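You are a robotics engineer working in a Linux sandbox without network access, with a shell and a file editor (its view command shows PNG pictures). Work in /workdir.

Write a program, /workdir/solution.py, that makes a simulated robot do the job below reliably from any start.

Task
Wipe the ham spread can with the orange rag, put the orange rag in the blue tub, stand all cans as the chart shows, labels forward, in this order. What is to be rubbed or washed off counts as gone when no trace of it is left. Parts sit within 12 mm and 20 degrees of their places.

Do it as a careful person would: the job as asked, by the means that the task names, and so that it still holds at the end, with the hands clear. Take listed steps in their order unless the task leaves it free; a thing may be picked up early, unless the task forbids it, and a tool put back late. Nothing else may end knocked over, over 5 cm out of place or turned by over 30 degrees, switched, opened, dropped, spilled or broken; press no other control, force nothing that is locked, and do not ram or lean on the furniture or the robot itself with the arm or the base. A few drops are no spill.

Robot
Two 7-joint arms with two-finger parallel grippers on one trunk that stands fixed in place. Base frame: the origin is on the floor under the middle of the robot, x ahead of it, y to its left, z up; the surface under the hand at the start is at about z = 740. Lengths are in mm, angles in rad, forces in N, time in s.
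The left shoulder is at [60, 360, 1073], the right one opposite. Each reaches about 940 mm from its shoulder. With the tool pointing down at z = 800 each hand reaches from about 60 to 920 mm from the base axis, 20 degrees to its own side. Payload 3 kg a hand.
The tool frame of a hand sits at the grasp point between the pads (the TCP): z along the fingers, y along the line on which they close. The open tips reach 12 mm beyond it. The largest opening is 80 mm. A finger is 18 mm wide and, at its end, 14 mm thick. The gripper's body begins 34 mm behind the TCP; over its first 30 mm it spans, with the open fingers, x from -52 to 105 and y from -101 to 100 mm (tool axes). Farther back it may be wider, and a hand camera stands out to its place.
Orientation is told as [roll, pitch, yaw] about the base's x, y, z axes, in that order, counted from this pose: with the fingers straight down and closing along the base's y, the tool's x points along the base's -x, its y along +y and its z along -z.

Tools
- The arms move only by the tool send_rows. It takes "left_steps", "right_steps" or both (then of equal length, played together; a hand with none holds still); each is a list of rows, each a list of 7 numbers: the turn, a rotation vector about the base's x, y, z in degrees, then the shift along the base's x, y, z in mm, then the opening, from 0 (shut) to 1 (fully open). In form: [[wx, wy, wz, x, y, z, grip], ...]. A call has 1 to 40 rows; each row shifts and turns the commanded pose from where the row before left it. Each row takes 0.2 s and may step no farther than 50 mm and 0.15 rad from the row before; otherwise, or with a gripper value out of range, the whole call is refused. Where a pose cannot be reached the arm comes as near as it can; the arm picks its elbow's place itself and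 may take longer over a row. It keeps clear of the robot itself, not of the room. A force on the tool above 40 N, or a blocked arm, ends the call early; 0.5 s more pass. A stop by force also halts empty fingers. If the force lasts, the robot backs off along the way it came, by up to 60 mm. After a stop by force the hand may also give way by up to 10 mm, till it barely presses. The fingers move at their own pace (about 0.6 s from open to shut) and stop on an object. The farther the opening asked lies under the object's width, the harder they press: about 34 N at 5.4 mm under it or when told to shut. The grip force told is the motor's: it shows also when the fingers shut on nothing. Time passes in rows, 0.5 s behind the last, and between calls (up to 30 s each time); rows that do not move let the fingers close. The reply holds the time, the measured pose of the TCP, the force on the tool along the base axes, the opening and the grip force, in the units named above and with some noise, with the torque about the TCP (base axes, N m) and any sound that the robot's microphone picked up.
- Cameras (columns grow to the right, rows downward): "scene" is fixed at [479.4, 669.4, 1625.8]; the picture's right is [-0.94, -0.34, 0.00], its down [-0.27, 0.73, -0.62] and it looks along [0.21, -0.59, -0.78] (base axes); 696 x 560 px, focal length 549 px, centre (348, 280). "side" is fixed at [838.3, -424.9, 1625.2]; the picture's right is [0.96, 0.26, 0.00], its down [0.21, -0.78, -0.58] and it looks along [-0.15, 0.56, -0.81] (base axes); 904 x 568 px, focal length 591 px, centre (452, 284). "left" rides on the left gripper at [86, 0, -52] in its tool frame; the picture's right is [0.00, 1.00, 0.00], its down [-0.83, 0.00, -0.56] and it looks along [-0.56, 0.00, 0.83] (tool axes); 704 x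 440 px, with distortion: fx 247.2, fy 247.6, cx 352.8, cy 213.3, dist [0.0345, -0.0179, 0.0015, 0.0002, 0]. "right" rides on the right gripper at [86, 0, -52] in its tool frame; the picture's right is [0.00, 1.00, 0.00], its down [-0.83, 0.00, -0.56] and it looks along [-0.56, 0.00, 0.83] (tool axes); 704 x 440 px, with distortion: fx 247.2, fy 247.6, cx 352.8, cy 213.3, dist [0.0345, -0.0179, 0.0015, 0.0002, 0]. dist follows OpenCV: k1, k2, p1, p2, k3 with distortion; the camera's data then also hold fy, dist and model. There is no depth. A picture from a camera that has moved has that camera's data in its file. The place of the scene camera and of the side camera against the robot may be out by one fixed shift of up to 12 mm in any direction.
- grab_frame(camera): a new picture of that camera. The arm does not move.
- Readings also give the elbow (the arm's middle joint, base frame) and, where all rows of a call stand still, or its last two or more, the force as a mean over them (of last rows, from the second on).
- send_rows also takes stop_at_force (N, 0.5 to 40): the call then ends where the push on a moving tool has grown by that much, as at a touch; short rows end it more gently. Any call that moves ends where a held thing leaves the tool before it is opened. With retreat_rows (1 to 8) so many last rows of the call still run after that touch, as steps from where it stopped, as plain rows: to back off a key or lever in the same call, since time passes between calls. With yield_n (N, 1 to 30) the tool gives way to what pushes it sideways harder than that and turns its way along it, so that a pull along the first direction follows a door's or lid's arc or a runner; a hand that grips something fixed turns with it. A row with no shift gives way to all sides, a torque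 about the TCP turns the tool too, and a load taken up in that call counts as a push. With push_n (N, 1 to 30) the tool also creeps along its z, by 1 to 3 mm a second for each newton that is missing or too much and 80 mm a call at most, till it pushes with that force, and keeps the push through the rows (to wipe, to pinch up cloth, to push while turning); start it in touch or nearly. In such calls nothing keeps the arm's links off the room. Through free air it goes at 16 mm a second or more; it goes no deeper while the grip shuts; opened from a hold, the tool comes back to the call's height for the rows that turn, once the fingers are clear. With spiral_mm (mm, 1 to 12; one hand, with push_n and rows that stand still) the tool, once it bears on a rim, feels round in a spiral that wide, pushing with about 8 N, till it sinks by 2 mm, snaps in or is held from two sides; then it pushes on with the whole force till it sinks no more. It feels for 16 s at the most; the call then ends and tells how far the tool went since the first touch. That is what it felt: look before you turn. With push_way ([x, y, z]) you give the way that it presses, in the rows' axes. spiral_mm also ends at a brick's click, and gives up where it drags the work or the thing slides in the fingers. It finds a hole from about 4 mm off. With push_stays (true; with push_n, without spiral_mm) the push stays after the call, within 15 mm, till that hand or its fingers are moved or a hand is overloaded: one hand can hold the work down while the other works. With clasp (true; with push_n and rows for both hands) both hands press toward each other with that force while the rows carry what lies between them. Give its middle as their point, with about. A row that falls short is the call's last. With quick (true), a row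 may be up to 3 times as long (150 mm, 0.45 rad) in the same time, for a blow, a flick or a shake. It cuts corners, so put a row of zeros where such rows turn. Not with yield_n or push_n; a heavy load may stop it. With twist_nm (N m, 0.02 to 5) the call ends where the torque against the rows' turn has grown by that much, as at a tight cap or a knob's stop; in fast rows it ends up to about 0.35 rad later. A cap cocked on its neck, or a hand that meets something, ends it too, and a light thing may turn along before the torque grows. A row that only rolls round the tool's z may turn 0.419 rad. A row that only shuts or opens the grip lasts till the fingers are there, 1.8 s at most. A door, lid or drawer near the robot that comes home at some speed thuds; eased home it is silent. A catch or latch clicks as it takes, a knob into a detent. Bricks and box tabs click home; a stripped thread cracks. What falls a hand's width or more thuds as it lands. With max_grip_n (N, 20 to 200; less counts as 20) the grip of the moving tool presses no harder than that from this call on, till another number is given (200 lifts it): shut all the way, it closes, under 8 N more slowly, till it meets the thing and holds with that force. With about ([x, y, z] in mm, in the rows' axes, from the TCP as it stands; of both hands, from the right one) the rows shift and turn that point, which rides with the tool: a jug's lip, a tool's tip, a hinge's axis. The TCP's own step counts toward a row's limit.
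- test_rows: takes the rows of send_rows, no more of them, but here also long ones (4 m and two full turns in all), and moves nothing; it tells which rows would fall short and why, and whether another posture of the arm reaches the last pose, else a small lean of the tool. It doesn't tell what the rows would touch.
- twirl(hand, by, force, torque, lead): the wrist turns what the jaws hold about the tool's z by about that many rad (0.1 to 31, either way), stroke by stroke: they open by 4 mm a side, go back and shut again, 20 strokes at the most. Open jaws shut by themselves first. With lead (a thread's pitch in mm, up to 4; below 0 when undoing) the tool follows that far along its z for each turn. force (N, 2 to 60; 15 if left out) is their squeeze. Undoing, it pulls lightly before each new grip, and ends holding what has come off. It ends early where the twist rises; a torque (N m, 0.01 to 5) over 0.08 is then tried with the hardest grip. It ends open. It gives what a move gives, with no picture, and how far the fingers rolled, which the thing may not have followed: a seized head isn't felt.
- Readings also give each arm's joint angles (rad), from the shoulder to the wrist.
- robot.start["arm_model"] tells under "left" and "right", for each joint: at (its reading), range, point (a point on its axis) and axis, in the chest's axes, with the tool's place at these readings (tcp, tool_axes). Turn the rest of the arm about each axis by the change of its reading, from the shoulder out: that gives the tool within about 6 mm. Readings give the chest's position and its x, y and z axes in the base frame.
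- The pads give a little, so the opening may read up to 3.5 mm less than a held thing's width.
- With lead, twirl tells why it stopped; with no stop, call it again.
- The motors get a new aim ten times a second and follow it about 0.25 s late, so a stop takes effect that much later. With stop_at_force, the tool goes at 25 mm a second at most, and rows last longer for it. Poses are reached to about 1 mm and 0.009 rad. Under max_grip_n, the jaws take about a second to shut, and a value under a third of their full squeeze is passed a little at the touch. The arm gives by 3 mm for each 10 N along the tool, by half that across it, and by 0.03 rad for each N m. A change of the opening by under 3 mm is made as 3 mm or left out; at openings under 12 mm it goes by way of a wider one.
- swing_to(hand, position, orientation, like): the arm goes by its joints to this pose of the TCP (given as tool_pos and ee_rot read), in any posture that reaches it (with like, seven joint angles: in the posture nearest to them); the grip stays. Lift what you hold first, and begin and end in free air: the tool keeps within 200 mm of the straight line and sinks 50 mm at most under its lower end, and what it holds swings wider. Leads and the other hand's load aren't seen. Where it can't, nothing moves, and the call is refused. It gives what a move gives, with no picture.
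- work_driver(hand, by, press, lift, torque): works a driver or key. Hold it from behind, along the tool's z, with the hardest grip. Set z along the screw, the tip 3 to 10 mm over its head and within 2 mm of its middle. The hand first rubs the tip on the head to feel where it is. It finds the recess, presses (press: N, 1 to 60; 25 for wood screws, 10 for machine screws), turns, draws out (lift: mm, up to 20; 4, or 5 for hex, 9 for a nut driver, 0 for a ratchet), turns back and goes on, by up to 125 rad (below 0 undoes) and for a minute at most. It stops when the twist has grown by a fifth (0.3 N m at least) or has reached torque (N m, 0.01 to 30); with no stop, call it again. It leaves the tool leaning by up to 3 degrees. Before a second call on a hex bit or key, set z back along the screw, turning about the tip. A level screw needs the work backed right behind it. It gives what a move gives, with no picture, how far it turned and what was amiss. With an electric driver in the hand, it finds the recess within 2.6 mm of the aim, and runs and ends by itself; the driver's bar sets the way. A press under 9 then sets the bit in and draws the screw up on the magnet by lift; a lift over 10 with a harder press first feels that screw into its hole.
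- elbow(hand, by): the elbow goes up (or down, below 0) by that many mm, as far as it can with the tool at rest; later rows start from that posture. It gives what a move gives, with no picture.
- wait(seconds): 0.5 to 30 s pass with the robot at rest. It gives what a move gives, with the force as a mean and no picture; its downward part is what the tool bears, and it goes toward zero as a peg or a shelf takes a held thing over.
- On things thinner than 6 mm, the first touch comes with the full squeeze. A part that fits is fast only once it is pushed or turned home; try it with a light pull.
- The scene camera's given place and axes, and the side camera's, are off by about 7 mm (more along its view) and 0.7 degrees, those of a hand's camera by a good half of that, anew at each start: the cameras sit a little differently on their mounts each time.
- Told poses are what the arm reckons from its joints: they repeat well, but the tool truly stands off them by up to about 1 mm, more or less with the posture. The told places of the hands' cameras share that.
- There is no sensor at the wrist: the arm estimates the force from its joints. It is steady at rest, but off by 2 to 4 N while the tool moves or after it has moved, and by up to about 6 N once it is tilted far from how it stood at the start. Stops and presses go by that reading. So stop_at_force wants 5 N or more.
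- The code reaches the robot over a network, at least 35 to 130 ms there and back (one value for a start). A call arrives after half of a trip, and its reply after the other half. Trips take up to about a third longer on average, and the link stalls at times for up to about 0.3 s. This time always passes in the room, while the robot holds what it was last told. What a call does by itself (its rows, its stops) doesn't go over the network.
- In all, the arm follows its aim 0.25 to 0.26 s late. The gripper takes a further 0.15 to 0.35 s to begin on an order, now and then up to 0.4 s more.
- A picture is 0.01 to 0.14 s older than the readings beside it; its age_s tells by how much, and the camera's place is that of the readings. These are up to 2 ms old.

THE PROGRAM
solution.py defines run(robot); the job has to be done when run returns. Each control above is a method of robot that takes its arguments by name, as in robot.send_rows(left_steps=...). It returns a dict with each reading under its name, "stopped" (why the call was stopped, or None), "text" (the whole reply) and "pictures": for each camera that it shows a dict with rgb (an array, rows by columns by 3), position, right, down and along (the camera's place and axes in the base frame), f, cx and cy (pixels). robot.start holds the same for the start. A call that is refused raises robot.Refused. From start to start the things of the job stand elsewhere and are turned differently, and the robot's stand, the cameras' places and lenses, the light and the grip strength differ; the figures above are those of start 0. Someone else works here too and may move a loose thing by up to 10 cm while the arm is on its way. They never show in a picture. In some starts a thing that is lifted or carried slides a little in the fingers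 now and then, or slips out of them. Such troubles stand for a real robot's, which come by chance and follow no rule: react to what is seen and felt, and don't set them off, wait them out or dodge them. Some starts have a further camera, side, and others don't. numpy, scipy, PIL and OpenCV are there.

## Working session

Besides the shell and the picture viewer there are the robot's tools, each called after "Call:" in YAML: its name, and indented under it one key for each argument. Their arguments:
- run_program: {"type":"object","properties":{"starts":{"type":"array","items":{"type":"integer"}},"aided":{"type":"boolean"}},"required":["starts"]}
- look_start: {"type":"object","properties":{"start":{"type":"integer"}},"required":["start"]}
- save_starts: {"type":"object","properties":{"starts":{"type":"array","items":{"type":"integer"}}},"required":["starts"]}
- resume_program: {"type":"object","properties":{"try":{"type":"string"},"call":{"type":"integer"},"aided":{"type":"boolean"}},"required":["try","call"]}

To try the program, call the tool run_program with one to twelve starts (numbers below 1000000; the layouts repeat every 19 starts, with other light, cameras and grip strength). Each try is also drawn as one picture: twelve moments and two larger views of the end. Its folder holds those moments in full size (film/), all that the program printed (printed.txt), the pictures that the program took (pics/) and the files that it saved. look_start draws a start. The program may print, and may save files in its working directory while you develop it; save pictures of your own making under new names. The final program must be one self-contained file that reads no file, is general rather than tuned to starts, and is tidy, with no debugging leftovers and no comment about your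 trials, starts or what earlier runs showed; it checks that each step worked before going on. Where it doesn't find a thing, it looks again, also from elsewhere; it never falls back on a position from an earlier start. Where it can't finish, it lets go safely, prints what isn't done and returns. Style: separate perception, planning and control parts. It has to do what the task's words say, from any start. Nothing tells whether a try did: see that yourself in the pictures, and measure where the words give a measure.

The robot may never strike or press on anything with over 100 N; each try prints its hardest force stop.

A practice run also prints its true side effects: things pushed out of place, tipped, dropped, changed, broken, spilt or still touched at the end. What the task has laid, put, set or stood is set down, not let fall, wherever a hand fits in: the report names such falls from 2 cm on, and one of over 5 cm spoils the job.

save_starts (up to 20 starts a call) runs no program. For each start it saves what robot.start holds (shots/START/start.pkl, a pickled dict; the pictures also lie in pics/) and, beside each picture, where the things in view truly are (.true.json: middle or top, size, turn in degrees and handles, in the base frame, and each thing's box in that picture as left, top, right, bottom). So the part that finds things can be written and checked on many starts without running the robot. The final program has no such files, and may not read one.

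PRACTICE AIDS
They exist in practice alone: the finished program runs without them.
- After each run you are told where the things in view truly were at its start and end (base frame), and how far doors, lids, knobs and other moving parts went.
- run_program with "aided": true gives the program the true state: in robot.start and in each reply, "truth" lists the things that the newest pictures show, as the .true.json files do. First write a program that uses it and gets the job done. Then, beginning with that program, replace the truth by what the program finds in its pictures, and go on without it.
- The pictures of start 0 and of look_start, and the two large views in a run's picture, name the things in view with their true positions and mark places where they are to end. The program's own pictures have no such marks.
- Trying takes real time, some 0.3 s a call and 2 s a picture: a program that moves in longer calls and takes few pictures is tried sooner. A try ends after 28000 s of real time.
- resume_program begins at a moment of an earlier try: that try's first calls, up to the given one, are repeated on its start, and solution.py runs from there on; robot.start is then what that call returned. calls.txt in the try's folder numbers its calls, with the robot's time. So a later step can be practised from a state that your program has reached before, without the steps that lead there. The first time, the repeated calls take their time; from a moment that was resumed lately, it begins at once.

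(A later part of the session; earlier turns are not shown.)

```bash
cd /workdir && cat src/60_moves.py src/70_control.py src/75_looking.py
```

```text
# ======================================================================================
# Planning: which can goes where next, and in what grip
# ======================================================================================

YAW_STEP = 5.0
TILTS, DEPTHS = (0.0, 12, -12, 22, -22, 30, -30, 37, -37, 45, -45), (20.0, 15, 11)
GRIPS = np.meshgrid(np.arange(0, 360, YAW_STEP), TILTS, DEPTHS, indexing="ij")
OPEN_GAP, RELEASE_GAP = 67.0, 62.0
LIFT = CAN_H + 15.0
REGRIP_COST = 2.5


@dataclass(frozen=True, eq=False)
class Move:
    """A can taken by one hand and stood at `foot` with its label toward `front`."""
    hand: str
    can: Can
    yaw: float
    tilt: float
    depth: float                      # of the TCP under the lid
    foot: np.ndarray
    front: float
    end_yaw: float
    end_tilt: float

    def pick_pose(self, can):
        return hand_pose(self.hand, can.lid - can.axes[:, 2] * self.depth, self.yaw, self.tilt)

    def place_pose(self):
        return hand_pose(self.hand, self.foot + UP * (CAN_H - self.depth), self.end_yaw, self.end_tilt)


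def standing_pose(hand, held, foot, front):
    """The pose of the hand that stands a held can (given in the tool's frame) upright at foot."""
    axis = held.axes[:, 2]
    tilt = np.degrees(np.arctan2(-axis[0], -axis[2]))
    yaw = front - heading_of(tool_axes(0.0, tilt) @ held.axes[:, 0])
    return hand_pose(hand, foot - tool_axes(yaw, tilt) @ held.foot, yaw, tilt + 0 * yaw)


def grip_costs(hand, foot, obstacles):
    """How awkward each of GRIPS (yaw, tilt, depth) is on a can standing at foot; infinite if impossible."""
    yaw, tilt, depth = GRIPS
    costs = np.full(yaw.shape, np.inf)
    pose = hand_pose(hand, foot + UP * (CAN_H - depth[..., None]), yaw, tilt)
    spare = np.minimum(reach_to_spare(hand, pose), reach_to_spare(hand, pose.raised(LIFT)))
    fits = spare > 1.5
    if fits.any():
        pose, spare = pose[fits], spare[fits]
        points = placed(pose, hand_points(OPEN_GAP - 2))
        own_room = room_to_can(points[:, :len(HAND_BODY)], Can.standing(foot)).min(-1)
        room = np.minimum(obstacles.room(points), own_room + 1)
        roll = (posture(hand, pose)[2] - np.mean(ROLL_RANGE)) / np.ptp(ROLL_RANGE) * 2
        costs[fits] = np.where(room < 3.5, np.inf,
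                               np.abs(pose.tilt) / 15 * np.where(pose.tilt < 0, 1.3, 1.0) + (20 - depth[fits]) / 8
                               + 0.3 * np.maximum(10 - room, 0) + np.maximum(1.3 - spare / 20, 0) ** 2 + roll ** 4)
    return costs


def turn_costs(pick, place):
    """For each step of turn between picking and placing: the cost of every grip that does both."""
    return np.array([pick + np.roll(place, -steps, axis=0) for steps in range(len(pick))])


class Planner:
    """Finds the next move for a scene as it stands."""

    def __init__(self, scene):
        self.scene, self.tables = scene, {}

    def costs(self, hand, can, foot):
        near = np.linalg.norm(can.foot - foot) < 220
        key = (hand, can if near else None, tuple(np.round(foot)))
        if key not in self.tables:
            self.tables[key] = grip_costs(hand, foot, Obstacles(self.scene, but=can))
        return self.tables[key]

    def is_free(self, can, foot):
        return (self.scene.off_tub(foot) > CAN_R + 8
                and all(room_to_can(foot + UP * 30, other) > CAN_R + 2 for other in self.scene.cans_but(can)))

    def between(self, can, start, end):
        """Costs by hand, turn and grip of taking the can from one foot to another."""
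        return np.array([turn_costs(self.costs(hand, can, start), self.costs(hand, can, end)) for hand in HANDS])

    def candidates(self, can, foot, front, extra=0.0):
        """The best few direct moves of a can, with their costs."""
        turn = wrap(front - can.front)
        costs = self.between(can, can.foot, foot)[:, round(turn / YAW_STEP) % len(GRIPS[0])]
        for hand, table in zip(HANDS, costs):
            for index in np.argsort(table, axis=None)[:24:2]:
                yaw, tilt, depth = (values.flat[index] for values in GRIPS)
                if np.isfinite(table.flat[index]):
                    yield table.flat[index] + extra, Move(hand, can, yaw, tilt, depth, foot, front, yaw + turn, tilt)

    def by_way_of(self, can, spot, foot):
        """First moves to a spot, turning the can so that a second move takes it on to foot."""
        first, second = (self.between(can, *ends).min((0, 2, 3, 4)) for ends in ((can.foot, spot), (spot, foot)))
        second = ndimage.maximum_filter1d(second, 3, mode="wrap")
        steps = np.arange(len(first))
        second = second[(round(wrap(self.scene.forward - can.front) / YAW_STEP) - steps) % len(steps)]
        best = np.argmin(first + second)
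        if np.isfinite(second[best]):
            yield from self.candidates(can, spot, can.front + best * YAW_STEP, second[best] + REGRIP_COST)

    def spots_for(self, can):
        scene = self.scene
        spots = scene.bare_spots + [scene.cell_foot(cell) for cell in scene.open_cells()]
        return [spot for spot in spots if self.is_free(can, spot)]

    def first_workable(self, candidates):
        """The cheapest of the moves for which there is a way through the air."""
        for _, move in sorted(candidates, key=lambda candidate: candidate[0]):
            pick = move.pick_pose(move.can)
            load = (move.can.outline() - pick.position) @ pick.axes
            if route(move.hand, pick, move.place_pose().raised(15.0), Obstacles(self.scene, but=move.can),
                     hand_points(2 * CAN_R, load)):
                return move
        return None

    def next_move(self):
        """A move toward filling the lowest open step, or None if there is none."""
        scene = self.scene
        loose = [can for can in scene.cans if not scene.is_home(can) and can.lean < 8]
        for row in range(ROWS):
            jobs = [(can, scene.cell_foot(cell)) for cell in scene.open_cells() for can in loose
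                    if cell[0] == row and can.kind == scene.wanted[cell] and self.is_free(can, scene.cell_foot(cell))]
            moves = [found for can, foot in jobs for found in self.candidates(can, foot, scene.forward)]
            move = self.first_workable(found for found in moves if found[0] < 2 * REGRIP_COST)
            if move is None:
                move = self.first_workable(moves + [found for can, foot in jobs for spot in self.spots_for(can)
                                                    for found in self.by_way_of(can, spot, foot)])
            if move:
                return move
        return None


# ======================================================================================
# Control: moving the hands, gripping and taking pictures
# ======================================================================================

class Mishap(Exception):
    """Something did not go as planned; the scene has to be looked at again."""


MAX_GAP = 80.0
FREE_PACE, CARRY_PACE = (46.0, 8.0), (32.0, 7.0)      # mm and degrees a row, at the most
STILL = (0.0,) * 6


class Rig:
    """The robot, with its latest readings and the corrections of its cameras."""

    def __init__(self, robot):
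        self.robot, self.readings = robot, robot.start
        self.mounts = {hand: np.zeros(6) for hand in HANDS}
        self.opening = {hand: min(1.0, self.gap(hand) / MAX_GAP) for hand in HANDS}

    def tool(self, hand):
        """The TCP and the tool's axes as measured."""
        turn = Rotation.from_euler("xyz", self.readings[hand + "_ee_rot"]).as_matrix()
        return np.array(self.readings[hand + "_tool_pos"], float), turn @ TOOL_DOWN

    def pose(self, hand):
        tcp, axes = self.tool(hand)
        return hand_pose(hand, tcp, heading_of(axes[:, 1]) - 90, np.degrees(np.arctan2(-axes[2, 0], -axes[2, 2])))

    def gap(self, hand):
        return float(self.readings[hand + "_finger_gap"])

    def force(self, hand):
        return np.array(self.readings[hand + "_ft_force"], float)

    def look(self, hand):
        picture = self.robot.grab_frame(camera=hand)["pictures"][hand]
        return View(picture, hand, self.tool(hand), self.gap(hand), self.mounts[hand])

    def send(self, hand, steps, **options):
        """Play steps (turn and shift) at the present opening. Returns why they were stopped, or None."""
        rows = [[*map(float, step), self.opening[hand]] for step in steps]
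        for first in range(0, len(rows), 40):
            self.readings = self.robot.send_rows(**{hand + "_steps": rows[first:first + 40]}, **options)
            if self.readings["stopped"]:
                return self.readings["stopped"]
        return None

    def steps_along(self, hand, legs, pace):
        """Steps that follow each leg (an array of poses) with a soft start and stop."""
        position, axes = self.tool(hand)
        steps = []
        for leg in legs:
            track = np.column_stack([leg.position, leg.yaw, leg.tilt])
            change = np.diff(track, axis=0)
            effort = np.append(0, np.cumsum(1e-6 + np.maximum(np.linalg.norm(change[:, :3], axis=1) / pace[0],
                                                              np.hypot(*change[:, 3:].T) / pace[1])))
            count = int(np.ceil(effort[-1] + 1.2))
            speed = np.minimum(1.0, 0.4 * np.minimum(np.arange(count), np.arange(count)[::-1]) + 0.4)
            speed = speed if speed.sum() >= effort[-1] else np.insert(speed, count // 2, 1.0)
            for mark in np.cumsum(speed) / speed.sum() * effort[-1]:
                *place, yaw, tilt = (np.interp(mark, effort, column) for column in track.T)
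                aim = tool_axes(yaw, tilt)
                turn = Rotation.from_matrix(aim @ axes.T).as_rotvec(degrees=True)
                parts = int(np.ceil(max(np.linalg.norm(turn) / 8.5, np.linalg.norm(place - position) / 49.5, 1)))
                steps += [np.append(turn, place - position) / parts] * parts
                position, axes = np.array(place), aim
        return steps + [STILL]

    def miss(self, hand, pose):
        """How far the hand is from a pose, in mm and degrees."""
        tcp, axes = self.tool(hand)
        return (np.linalg.norm(tcp - pose.position),
                np.degrees(Rotation.from_matrix(axes @ pose.axes.T).magnitude()))

    def follow(self, hand, legs, pace=FREE_PACE):
        """Move through free air along the legs, and check that the hand arrived."""
        stopped = self.send(hand, self.steps_along(hand, legs, pace))
        if stopped:
            raise Mishap(stopped)
        distance, angle = self.miss(hand, legs[-1][-1])
        if distance > 8 or angle > 5:
            raise Mishap(f"the {hand} hand fell short by {distance:.0f} mm and {angle:.0f} degrees")

    def shift_to(self, hand, pose, pace=FREE_PACE):
        self.follow(hand, [blend(self.pose(hand), pose, np.linspace(0, 1, 2))], pace)

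    def feel_down(self, hand, z, force):
        """Sink slowly to height z. Returns whether a touch ended the move."""
        drop = self.tool(hand)[0][2] - z
        count = max(1, int(np.ceil(drop / 4.5)))
        stopped = self.send(hand, [(0, 0, 0, 0, 0, -drop / count)] * count, stop_at_force=force)
        if stopped and "as much as was asked" not in stopped:
            raise Mishap(stopped)
        return stopped is not None

    def set_jaws(self, hand, gap):
        """Open or shut the fingers, and return the gap that they reached."""
        self.opening[hand] = gap / MAX_GAP
        self.send(hand, [STILL])
        return self.gap(hand)

    def pinch(self, hand):
        """Shut the fingers while they press lightly on what is under them, and return their gap."""
        self.opening[hand] = 0.0
        self.send(hand, [STILL] * 6, push_n=4.0, push_way=[0, 0, -1])
        return self.gap(hand)


# ======================================================================================
# Control: getting about and looking
# ======================================================================================

PARKED = np.array([450.0, 420.0, 1060.0])
USUAL_STAND = np.array([780.0, 0.0])
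# Poses of the left hand for a look round (the right one mirrors them): place, yaw and tilt.
LOOK_ROUND = [((560, 250, 1010), 0, 0), ((620, 380, 980), -40, 15), ((700, 330, 1000), -100, 0),
              ((690, 200, 1000), -175, -15), ((680, 40, 980), -45, 10), ((640, 120, 970), 30, -10),
              ((690, 160, 1000), 70, 0)]
SHELF_LOOKS = [((-110, 40, 945), -10, 20), ((-70, 130, 960), -25, 15)]      # the same, in the stand's frame
CHART_LOOKS = [(0, -20, 1110), (-50, 60, 1090), (-50, -100, 1090), (-90, 0, 1130)]
RAG_TRAVEL_Z = OVER_CANS + HANGING_RAG[:, 2].max() + 2
RAG_HEIGHTS = TABLE_Z + np.array([10.0, 35.0, 65.0, 95.0])


def other_hand(hand):
    return HANDS[1 - HANDS.index(hand)]


class Surveyor:
    """Moves one hand at a time over the table, with the other one parked, and keeps the scene up to date."""

    def __init__(self, robot):
        self.rig = Rig(robot)
        self.scene = None
        self.rag_hand = None
        self.held = {}                # hand: the can in it, in the tool's frame
        self.parked = set()
        self.rounds = 0

    def points(self, hand):
        """The hand with what it carries."""
        load = self.held[hand].outline() if hand in self.held else HANGING_RAG if hand == self.rag_hand else ()
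        return hand_points(self.rig.gap(hand), load)

    def way_to(self, hand, goal):
        return route(hand, self.rig.pose(hand), goal, Obstacles(self.scene), self.points(hand))

    def go(self, hand, goal):
        legs = self.way_to(hand, goal)
        if legs is None:
            raise Mishap(f"there is no clear way for the {hand} hand")
        self.parked.discard(hand)
        self.rig.follow(hand, legs, CARRY_PACE if hand in self.held or hand == self.rag_hand else FREE_PACE)

    def park(self, hand):
        if hand not in self.parked:
            self.go(hand, hand_pose(hand, PARKED * [1, SIDE[hand], 1], 0.0, 0.0))
            self.parked.add(hand)

    def travel(self, hand, goal):
        self.park(other_hand(hand))
        self.go(hand, goal)

    def look(self, hand):
        """A picture, with a rag that hangs from the hand blanked out."""
        view = self.rig.look(hand)
        if hand == self.rag_hand:
            return view.without([placed(replace(self.rig.pose(hand), tilt=0.0), HANGING_RAG)])
        return view

    def looks_from(self, hand, poses):
        """Pictures from those of the poses that the hand can get to."""
        self.park(other_hand(hand))
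        views = []
        for pose in poses:
            lowest = RAG_TRAVEL_Z if hand == self.rag_hand else 0.0
            pose = within_reach(hand, pose.at_height(max(pose.position[2], lowest)), 6.0)
            if self.way_to(hand, pose):
                self.go(hand, pose)
                views.append(self.look(hand))
        return views

    def look_round(self):
        """Pictures of the whole table, from somewhat other places each time."""
        shift = np.zeros(3)
        if self.scene is not None:
            shift[:2] = 0.8 * (self.scene.stand.origin - USUAL_STAND)
        views = []
        for hand in sorted(HANDS, key=lambda hand: hand in self.parked):
            mirror, poses = np.array([1, SIDE[hand], 1]), []
            for count, (place, yaw, tilt) in enumerate(LOOK_ROUND):
                usual = mirror * place
                place = usual + shift + 25 * min(self.rounds, 1) * level(137.0 * (self.rounds + count))
                poses.append(hand_pose(hand, place, SIDE[hand] * yaw + bearing(hand, place) - bearing(hand, usual), tilt))
            if self.scene is not None and any(self.scene.cell_of(can) for can in self.scene.cans):
                stand = self.scene.stand
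                poses += [hand_pose(hand, stand.world(mirror * place), stand.heading + SIDE[hand] * yaw, tilt)
                          for place, yaw, tilt in SHELF_LOOKS]
            views += self.looks_from(hand, poses)
        self.rounds += 1
        return views

    def survey(self):
        """Look at everything afresh."""
        views = self.look_round()
        if self.scene is None:
            stand = calibrate(views, self.rig.mounts) > 150 and find_stand(views)
            if not stand:
                raise Mishap("the can stand is not to be seen")
            self.scene = Scene(stand, Frame(stand.world([CHART_BEHIND - 30, 0, 0])[:2], stand.heading))
        scene = self.scene
        scene.cans = find_cans(views, scene)
        scene.tub = find_tub(views, Plan(*WORK_AREA, 2.5)) or scene.tub
        if scene.tub is None:
            raise Mishap("the tub is not to be seen")
        if self.rag_hand is None:
            self.locate_rag(views, Plan(*WORK_AREA, 3.0), RAG_HEIGHTS)
        if scene.wanted is None:
            self.study_chart()
        return views

    def locate_rag(self, views, plan, heights):
        scene = self.scene
        scene.rag, overhang = rag_in_tub(views, scene.tub)
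        scene.overhang = overhang if scene.rag else np.inf
        scene.rag = scene.rag or find_rag(views, plan, heights)

    def study_chart(self):
        stand = self.scene.stand
        hand = "left" if stand.origin[1] > 0 else "right"
        for place in CHART_LOOKS:
            for view in self.looks_from(hand, [hand_pose(hand, stand.world(place), stand.heading, 50.0)]):
                found = read_chart(view, stand)
                if found:
                    self.scene.chart, self.scene.wanted = found
                    return
        raise Mishap("the chart can't be read")
```

```bash
cd /workdir && cat src/80_rag.py src/85_cans.py src/90_job.py dev/tail.py
```

```text
# ======================================================================================
# Control: work with the rag
# ======================================================================================

PINCH_GAP, DROP_GAP, LEAST_RAG_GAP = 60.0, 40.0, 1.2
RUB_FORCE = 4.0
CLEAN = 0.028


def laps_round(radii):
    """Shifts that lead round a point, one lap for each radius, and begin and end at it."""
    laps = np.linspace(0, len(radii) + 0.5, 16 * len(radii) + 9)
    radius = np.interp(laps, [0, *(np.arange(len(radii))[:, None] + [0.3, 1.1]).ravel(), laps[-1]],
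                       [0, *np.repeat(radii, 2), 0])
    return np.diff(radius[:, None] * level(360 * laps), axis=0)


class Wiper(Surveyor):
    """Takes up the rag, wipes a lid with it and lays it in the tub."""

    def pinch_pose(self, hand, rag):
        obstacles = Obstacles(self.scene, floor=TABLE_Z - 30)
        obstacles.blocks = [block for block in obstacles.blocks
                            if np.any(np.abs(block[0].local(rag.middle)[:2]) > block[1])]
        return easiest_pose(hand, rag.middle + UP * 12, obstacles, hand_points(PINCH_GAP), 200.0, rag.heading)

    def rub_pose(self, hand, can):
        return easiest_pose(hand, can.lid + UP * 20, Obstacles(self.scene), hand_points(5.0), 150.0)

    def tub_pose(self, hand):
        tub = self.scene.tub
        return easiest_pose(hand, tub.world([0, 0, TUB_FLOOR + 22]), Obstacles(replace(self.scene, tub=None), floor=0.0),
                            hand_points(DROP_GAP), 220.0, tub.heading, tilts=(0, 10, -10, 20))

    def peer_at(self, hand, point):
        """Pictures of a point past the rag that hangs from the hand: past one side, then past the other."""
        poses = [easiest_pose(hand, np.append(point[:2], RAG_TRAVEL_Z), Obstacles(self.scene), self.points(hand),
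                              past=(65.0, side), tilts=(-10, 0, -20, -30)) for side in (-125.0, 125.0)]
        for pose, cost in sorted(poses, key=lambda found: found[1]):
            if np.isfinite(cost):
                yield from self.looks_from(hand, [pose])

    def take_rag(self, can=None):
        """Pinch up the rag with the hand that best reaches it, the tub and the can to be wiped."""
        rig, scene = self.rig, self.scene
        if scene.rag is None:
            raise Mishap("the rag is not to be seen")
        hand = min(HANDS, key=lambda hand: min(self.pinch_pose(hand, scene.rag)[1], 50) + min(self.tub_pose(hand)[1], 20)
                   + (min(self.rub_pose(hand, can)[1], 20) if can else 0))
        rig.set_jaws(hand, PINCH_GAP)
        for _ in range(3):
            pose, cost = self.pinch_pose(hand, scene.rag)
            if not np.isfinite(cost):
                raise Mishap("the rag is out of reach")
            self.travel(hand, pose.at_height(max(pose.position[2] + 50, OVER_CANS + 45)))
            before = scene.rag
            self.locate_rag([self.look(hand)], Plan.around(before.middle, 220, 2.0), [before.middle[2]])
            if scene.rag is None:
                raise Mishap("the rag is no longer where it was")
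            if np.linalg.norm(scene.rag.middle - before.middle) < 20:
                break
        rig.shift_to(hand, pose.raised(35.0))
        rig.feel_down(hand, TABLE_Z + 8, 6.0)
        if rig.pinch(hand) < LEAST_RAG_GAP:
            raise Mishap("the fingers missed the rag")
        if before.middle[2] < TABLE_Z + 15 and scene.off_tub(before.middle) > 0:
            scene.bare_spots.append(np.append(before.middle[:2], TABLE_Z))
        self.rag_hand, scene.rag, scene.overhang = hand, None, np.inf
        rig.shift_to(hand, within_reach(hand, pose.at_height(RAG_TRAVEL_Z)), CARRY_PACE)

    def check_rag_held(self):
        if self.rig.gap(self.rag_hand) < LEAST_RAG_GAP:
            self.rag_hand = None
            raise Mishap("the rag has slipped out of the fingers")

    def inspect_lid(self, can, views):
        """The can as the first view of its whole lid shows it, and how much smear is on the lid."""
        for view in views:
            seen = find_again(can, self.scene.cans, view)
            smear = smear_on(seen, view) if seen else None
            if smear is not None:
                self.scene.cans[self.scene.cans.index(can)] = seen
                return seen, smear
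        raise Mishap(f"the {can.name} is no longer where it was")

    def rub(self, hand, can, radii):
        rig = self.rig
        pose, cost = self.rub_pose(hand, can)
        if not np.isfinite(cost):
            raise Mishap(f"the {can.name} is out of the rag's reach")
        self.travel(hand, pose.at_height(RAG_TRAVEL_Z))
        rig.shift_to(hand, pose.raised(18.0), (15.0, 5.0))
        if not rig.feel_down(hand, can.lid[2] + 8, 5.0):
            raise Mishap(f"the rag did not meet the {can.name}")
        stopped = rig.send(hand, [(0, 0, 0, *shift) for shift in laps_round(radii)],
                           push_n=RUB_FORCE, push_way=[0, 0, -1])
        if stopped:
            raise Mishap(stopped)
        rig.shift_to(hand, pose.at_height(RAG_TRAVEL_Z), CARRY_PACE)

    def wipe(self, can):
        """Rub the can's lid until no smear shows on it."""
        if self.rag_hand is None:
            self.take_rag(can)
        hand = self.rag_hand
        can, _ = self.inspect_lid(can, self.peer_at(hand, can.lid))
        for _ in range(3):
            self.check_rag_held()
            self.rub(hand, can, (12, 6, 14, 9, 12))
            can, smear = self.inspect_lid(can, self.peer_at(hand, can.lid))
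            if smear < CLEAN:
                return
        raise Mishap(f"the smear on the {can.name} does not come off")

    def lid_is_clean(self, can):
        """Look at the lid from close by, with an empty hand."""
        options = [(*easiest_pose(hand, can.lid + UP * 55, Obstacles(self.scene), self.points(hand),
                                  past=(-10.0, 0.0), tilts=(-10, 0, -20, 10, 20)), hand) for hand in HANDS]
        pose, _, hand = min(options, key=lambda option: option[1] + (option[2] in self.parked))
        return self.inspect_lid(can, self.looks_from(hand, [pose]))[1] < CLEAN

    def lay_rag_in_tub(self):
        """Let the rag down into the tub, circling so that its corners slip off the rim, and look how it lies."""
        rig, scene = self.rig, self.scene
        if self.rag_hand is None:
            self.take_rag()
        hand = self.rag_hand
        middle = scene.tub.world([0, 0, TUB_TOP])
        nearby = Plan.around(middle, 240, 2.0)
        tub = next(filter(None, (find_tub([view], nearby) for view in self.peer_at(hand, middle))), None)
        if tub is None:
            raise Mishap("the tub is no longer where it was")
        scene.tub = tub
        pose, cost = self.tub_pose(hand)
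        if not np.isfinite(cost):
            raise Mishap("the tub is out of reach")
        self.travel(hand, pose.at_height(RAG_TRAVEL_Z))
        self.check_rag_held()
        rig.shift_to(hand, pose.raised(45.0), (14.0, 5.0))
        rig.send(hand, [(0, 0, 0, *shift) for shift in (laps_round([1.0]) * [22, 30, 0]) @ turn_z(tub.heading).T])
        rig.feel_down(hand, pose.position[2], 6.0)
        rig.set_jaws(hand, DROP_GAP)
        self.rag_hand = None
        rig.shift_to(hand, pose.at_height(OVER_CANS + 40), (20.0, 5.0))
        views = self.looks_from(hand, [easiest_pose(hand, middle + UP * 150, Obstacles(scene), self.points(hand), 0.0,
                                                    tub.heading + 90, (beyond, 0.0), (-20, -10, -30))[0]
                                       for beyond in (10.0, 90.0)])
        scene.tub = find_tub(views, nearby) or tub
        self.locate_rag(views, nearby, RAG_HEIGHTS)


# ======================================================================================
# Control: work with the cans
# ======================================================================================

HOVER = 62.0
HELD_GAP = 2 * CAN_R - 0.6
TOUCH_FORCE = 5.0


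class Stocker(Wiper):
    """Also takes up cans and stands them down."""

    def pick(self, move):
        """Take the can between the fingers, after a close look at where it stands."""
        rig, scene, hand = self.rig, self.scene, move.hand
        self.park(other_hand(hand))
        gap = OPEN_GAP - 3 * (scene.cell_of(move.can) is not None)
        if abs(rig.gap(hand) - gap) > 2:
            rig.set_jaws(hand, gap)
        self.travel(hand, within_reach(hand, move.pick_pose(move.can).raised(HOVER)))
        can = find_again(move.can, scene.cans, self.look(hand))
        if can is None or np.linalg.norm(can.centre - move.can.centre) > 7:
            raise Mishap(f"the {move.can.name} is no longer where it was")
        pose = move.pick_pose(can)
        rig.shift_to(hand, pose.raised(move.depth + 22))
        if rig.feel_down(hand, pose.position[2], 9.0):
            raise Mishap(f"the fingers met something on their way down to the {can.name}")
        if abs(rig.set_jaws(hand, 0.0) - HELD_GAP) > 2.5:
            raise Mishap(f"the fingers did not close on the {can.name}")
        held = can.held_in(rig.tool(hand))
        self.held[hand] = replace(held, centre=held.centre * [1, 0, 1])
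        scene.cans.remove(move.can)
        if scene.cell_of(can) is None:
            scene.bare_spots.append(can.foot)
        self.look_at_held(hand, 0.0)

    def look_at_held(self, hand, doubt):
        """Find how the can lies in the hand now."""
        view = self.look(hand)
        held = fit_held(self.held[hand].carried_by(view.tool), view, doubt).held_in(view.tool)
        self.held[hand] = replace(held, centre=held.centre * [1, 0, 1])

    def lower(self, hand, pose):
        """Let the held can down on to what bears it. Returns how much higher than at the pose it touched."""
        rig = self.rig
        rig.shift_to(hand, pose.raised(LIP_H + 8), (20.0, 5.0))
        if not rig.feel_down(hand, pose.position[2] - 9, TOUCH_FORCE):
            raise Mishap("the can found nothing to stand on")
        return rig.tool(hand)[0][2] - pose.position[2]

    def place(self, hand, foot, front):
        """Stand the held can at foot with its label toward front, and see that it stands there."""
        rig, scene = self.rig, self.scene
        self.travel(hand, standing_pose(hand, self.held[hand], foot, front).raised(HOVER - 20))
        self.look_at_held(hand, 3.0)
        for miss in (0.0, -3.0, 3.0):
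            pose = standing_pose(hand, self.held[hand], foot + miss * level(scene.stand.heading), front)
            rig.shift_to(hand, pose.raised(HOVER - 30), (20.0, 5.0))
            if self.lower(hand, pose) < 3.5:
                break
        else:
            raise Mishap("the can does not go down into its place")
        can = Can.standing(foot, front, self.held[hand].kind)
        rig.set_jaws(hand, RELEASE_GAP)
        del self.held[hand]
        scene.cans.append(can)
        rig.shift_to(hand, within_reach(hand, pose.raised(HOVER)), CARRY_PACE)
        seen = find_again(can, scene.cans, self.look(hand))
        if seen is None:
            raise Mishap(f"the {can.name} does not stand where it was put")
        scene.cans[-1] = seen

    def carry_out(self, move):
        self.pick(move)
        self.place(move.hand, move.foot, move.front)

    def put_aside(self, hand):
        """Stand the held can on the nearest free spot, whichever way round is easiest."""
        tcp = self.rig.tool(hand)[0]
        held = self.held[hand]
        spots = sorted(Planner(self.scene).spots_for(held), key=lambda spot: np.linalg.norm(spot - tcp))
        for spot in spots:
            poses = standing_pose(hand, held, spot, np.arange(0.0, 360.0, YAW_STEP))
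            ease = np.minimum(Obstacles(self.scene).room(placed(poses, hand_points(RELEASE_GAP))),
                              np.minimum(reach_to_spare(hand, poses), reach_to_spare(hand, poses.raised(HOVER))))
            best = np.argmax(np.minimum(ease, 12) - np.abs(poses.yaw - self.rig.pose(hand).yaw) / 90)
            if ease[best] > 2:
                return self.place(hand, spot, best * YAW_STEP)
        raise Mishap(f"there is no free spot for the {held.name}")

    def free_hands(self):
        """After a mishap: let go of what is not held well, and stand down a can that is."""
        rig = self.rig
        for hand in HANDS:
            if hand == self.rag_hand and rig.gap(hand) < LEAST_RAG_GAP:
                self.rag_hand = None
            if hand in self.held and abs(rig.gap(hand) - HELD_GAP) < 4:
                self.put_aside(hand)
            self.held.pop(hand, None)
            if hand != self.rag_hand and rig.opening[hand] == 0:
                rig.set_jaws(hand, OPEN_GAP)


# ======================================================================================
# The job
# ======================================================================================

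DIRTY_KIND = KINDS.index("ham spread")
MOST_ROUNDS, MOST_MOVES = 12, 30


class Job:
    """Goes through the steps in their order; after a mishap it looks afresh and takes up what is open."""

    def __init__(self, robot):
        self.worker = Stocker(robot)
        self.wiped = False
        self.rag_tries = 0

    def rag_is_put_away(self):
        """The rag lies in the tub; after several tries, a corner may rest on the rim."""
        return self.worker.scene.overhang < (12 if self.rag_tries < 3 else 90)

    def undone(self):
        scene = self.worker.scene
        if scene is None or scene.wanted is None:
            return ["all of the job"]
        return (["wiping the ham spread can"] * (not self.wiped)
                + ["putting the rag in the tub"] * (not self.rag_is_put_away())
                + [f"standing the {KINDS[scene.wanted[cell]]} can on step {cell[0] + 1}, place {cell[1] + 1}"
                   for cell in scene.open_cells()])

    def dirty_can(self):
        for can in self.worker.scene.cans:
            if can.kind == DIRTY_KIND:
                return can
        raise Mishap("the ham spread can is not to be seen")

    def wipe_and_put_rag_away(self):
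        worker = self.worker
        while not (self.wiped and self.rag_is_put_away()):
            if not self.wiped:
                worker.wipe(self.dirty_can())
                self.wiped = True
            worker.lay_rag_in_tub()
            self.rag_tries += 1
            if self.rag_tries > 6:
                raise Mishap("the rag does not stay in the tub")
            if self.rag_is_put_away():
                self.wiped = worker.lid_is_clean(self.dirty_can())

    def stand_cans(self):
        scene = self.worker.scene
        for _ in range(MOST_MOVES):
            if not scene.open_cells():
                return
            move = Planner(scene).next_move()
            if move is None:
                raise Mishap("no can that is still wanted can be seen and reached")
            self.worker.carry_out(move)

    def run(self):
        worker = self.worker
        for _ in range(MOST_ROUNDS):
            try:
                worker.free_hands()
                worker.survey()
                if not self.undone():
                    break
                self.wipe_and_put_rag_away()
                self.stand_cans()
            except (Mishap, worker.rig.robot.Refused) as trouble:
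                print("Looking again:", trouble)
        for hand in HANDS:
            worker.park(hand)
        for part in self.undone():
            print("Not done:", part)


def run(robot):
    Job(robot).run()


# ---- development recorder
import pickle as _pk, time as _tm, traceback as _tb, sys as _sys
np.set_printoptions(precision=1,suppress=True,linewidth=200)
_PICS=[]; _M=[]; _LOG=open('log.txt','w')
def log(*a): print(*a,file=_LOG,flush=True)
def _rec(self,hand):
    r=self.robot.grab_frame(camera=hand); p=dict(r['pictures'][hand]); f=_sys._getframe(1); names=[]
    while f and len(names)<3:
        if not f.f_code.co_name.startswith(('<','_')) and f.f_code.co_name not in('look','looks_from','inspect_lid'): names.append(f.f_code.co_name)
        f=f.f_back
    p.update(cam=hand,tag='survey' if names[0]=='look_round' else names[0],truth=r.get('truth'),state={k:v for k,v in self.readings.items() if k not in('pictures','text','truth','arm_model')})
    ok,buf=cv2.imencode('.png',p['rgb']); q=dict(p,rgb=None,png=buf); _PICS.append(q); self.truth=r.get('truth'); _M[:]=[self.mounts]
    log('  pic',len(_PICS)-1,hand,p['tag'],self.readings['time_s'])
    return View(p,hand,self.tool(hand),self.gap(hand),self.mounts[hand])
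Rig.look=_rec
_send=Rig.send; _N=[0]
def _send2(self,hand,steps,**o):
    out=_send(self,hand,steps,**o); r=self.readings; _R[:]=[self]
    if out or o or len(steps)==1: log('  send',hand,len(steps),o,r['time_s'],r[hand+'_tool_pos'],'F',r[hand+'_ft_force'],'gap',r[hand+'_finger_gap'],out and out[:200])
    ex=[l for l in r['text'].split('\n') if not l.startswith(('left','right','chest','time')) and l.strip() and (not out or l[:30] not in out and out[:30] not in l)]
    if ex: log('  text',ex)
    return out
Rig.send=_send2; _R=[]
def _true(can):
    t=getattr(_R[0],'truth',None) if _R else None
    t=[x for x in (t or []) if x['name'].endswith(' can')]
    if not t or can is None: return ''
    x=min(t,key=lambda x:np.linalg.norm(can.centre-x['centre']))
    return f"err {can.centre-x['centre']} front {wrap(can.front-x['yaw']+90):.0f} lean {can.lean:.1f}/{x['tilt']} {'' if x['name']==can.name else x['name']}"
def _wrap(name,show):
    f=globals()[name]
    def g(*a,**k):
        out=f(*a,**k); log('  '+name,show(out,*a)); return out
    globals()[name]=g
_wrap('find_again',lambda o,*a: o and f"{o.name} {o.centre} moved {o.centre-a[0].centre} m {o.match:.2f} {_true(o)}")
_wrap('fit_held',lambda o,*a: f"moved {o.centre-a[0].centre} spin {wrap(o.front-a[0].front):.1f} m {o.match:.2f} {_true(o)}")
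_wrap('smear_on',lambda o,*a: o and round(o,3))
_wrap('find_rag',lambda o,*a: o and (o.middle,round(o.heading),len(o.covered)))
_wrap('rag_in_tub',lambda o,*a: (o[0] and (o[0].middle,len(o[0].covered)),o[1]))
_wrap('find_tub',lambda o,*a: o and (o.origin,o.heading))
_wrap('find_cans',lambda o,*a: f"{len(o)} "+' '.join(f"{c.kind}:{c.centre}{c.front:.0f}/{c.match:.2f}"+(f"L{c.lean:.0f}" if c.lean>2 else '') for c in o))
_nm=Planner.next_move
def _nm2(self):
    t=_tm.process_time(); m=_nm(self)
    log('MOVE',m and f"{m.hand} {m.can.name} {m.can.foot} -> {self.scene.cell_of(Can.standing(m.foot)) or m.foot} yaw {m.yaw:.0f}->{m.end_yaw:.0f} tilt {m.tilt} depth {m.depth}",f'cpu {_tm.process_time()-t:.1f}'); return m
Planner.next_move=_nm2
_mi=Mishap.__init__
def _mi2(self,*a): _mi(self,*a); log('MISHAP',*a)
Mishap.__init__=_mi2
_run=run
def run(robot):
    try: _run(robot)
    except Exception: log(_tb.format_exc()); print(_tb.format_exc()[-400:])
    finally:
        _pk.dump(_PICS,open('pics.pkl','wb'))
        if _M: np.save('mounts.npy',np.array([_M[0]['left'],_M[0]['right']]))
```

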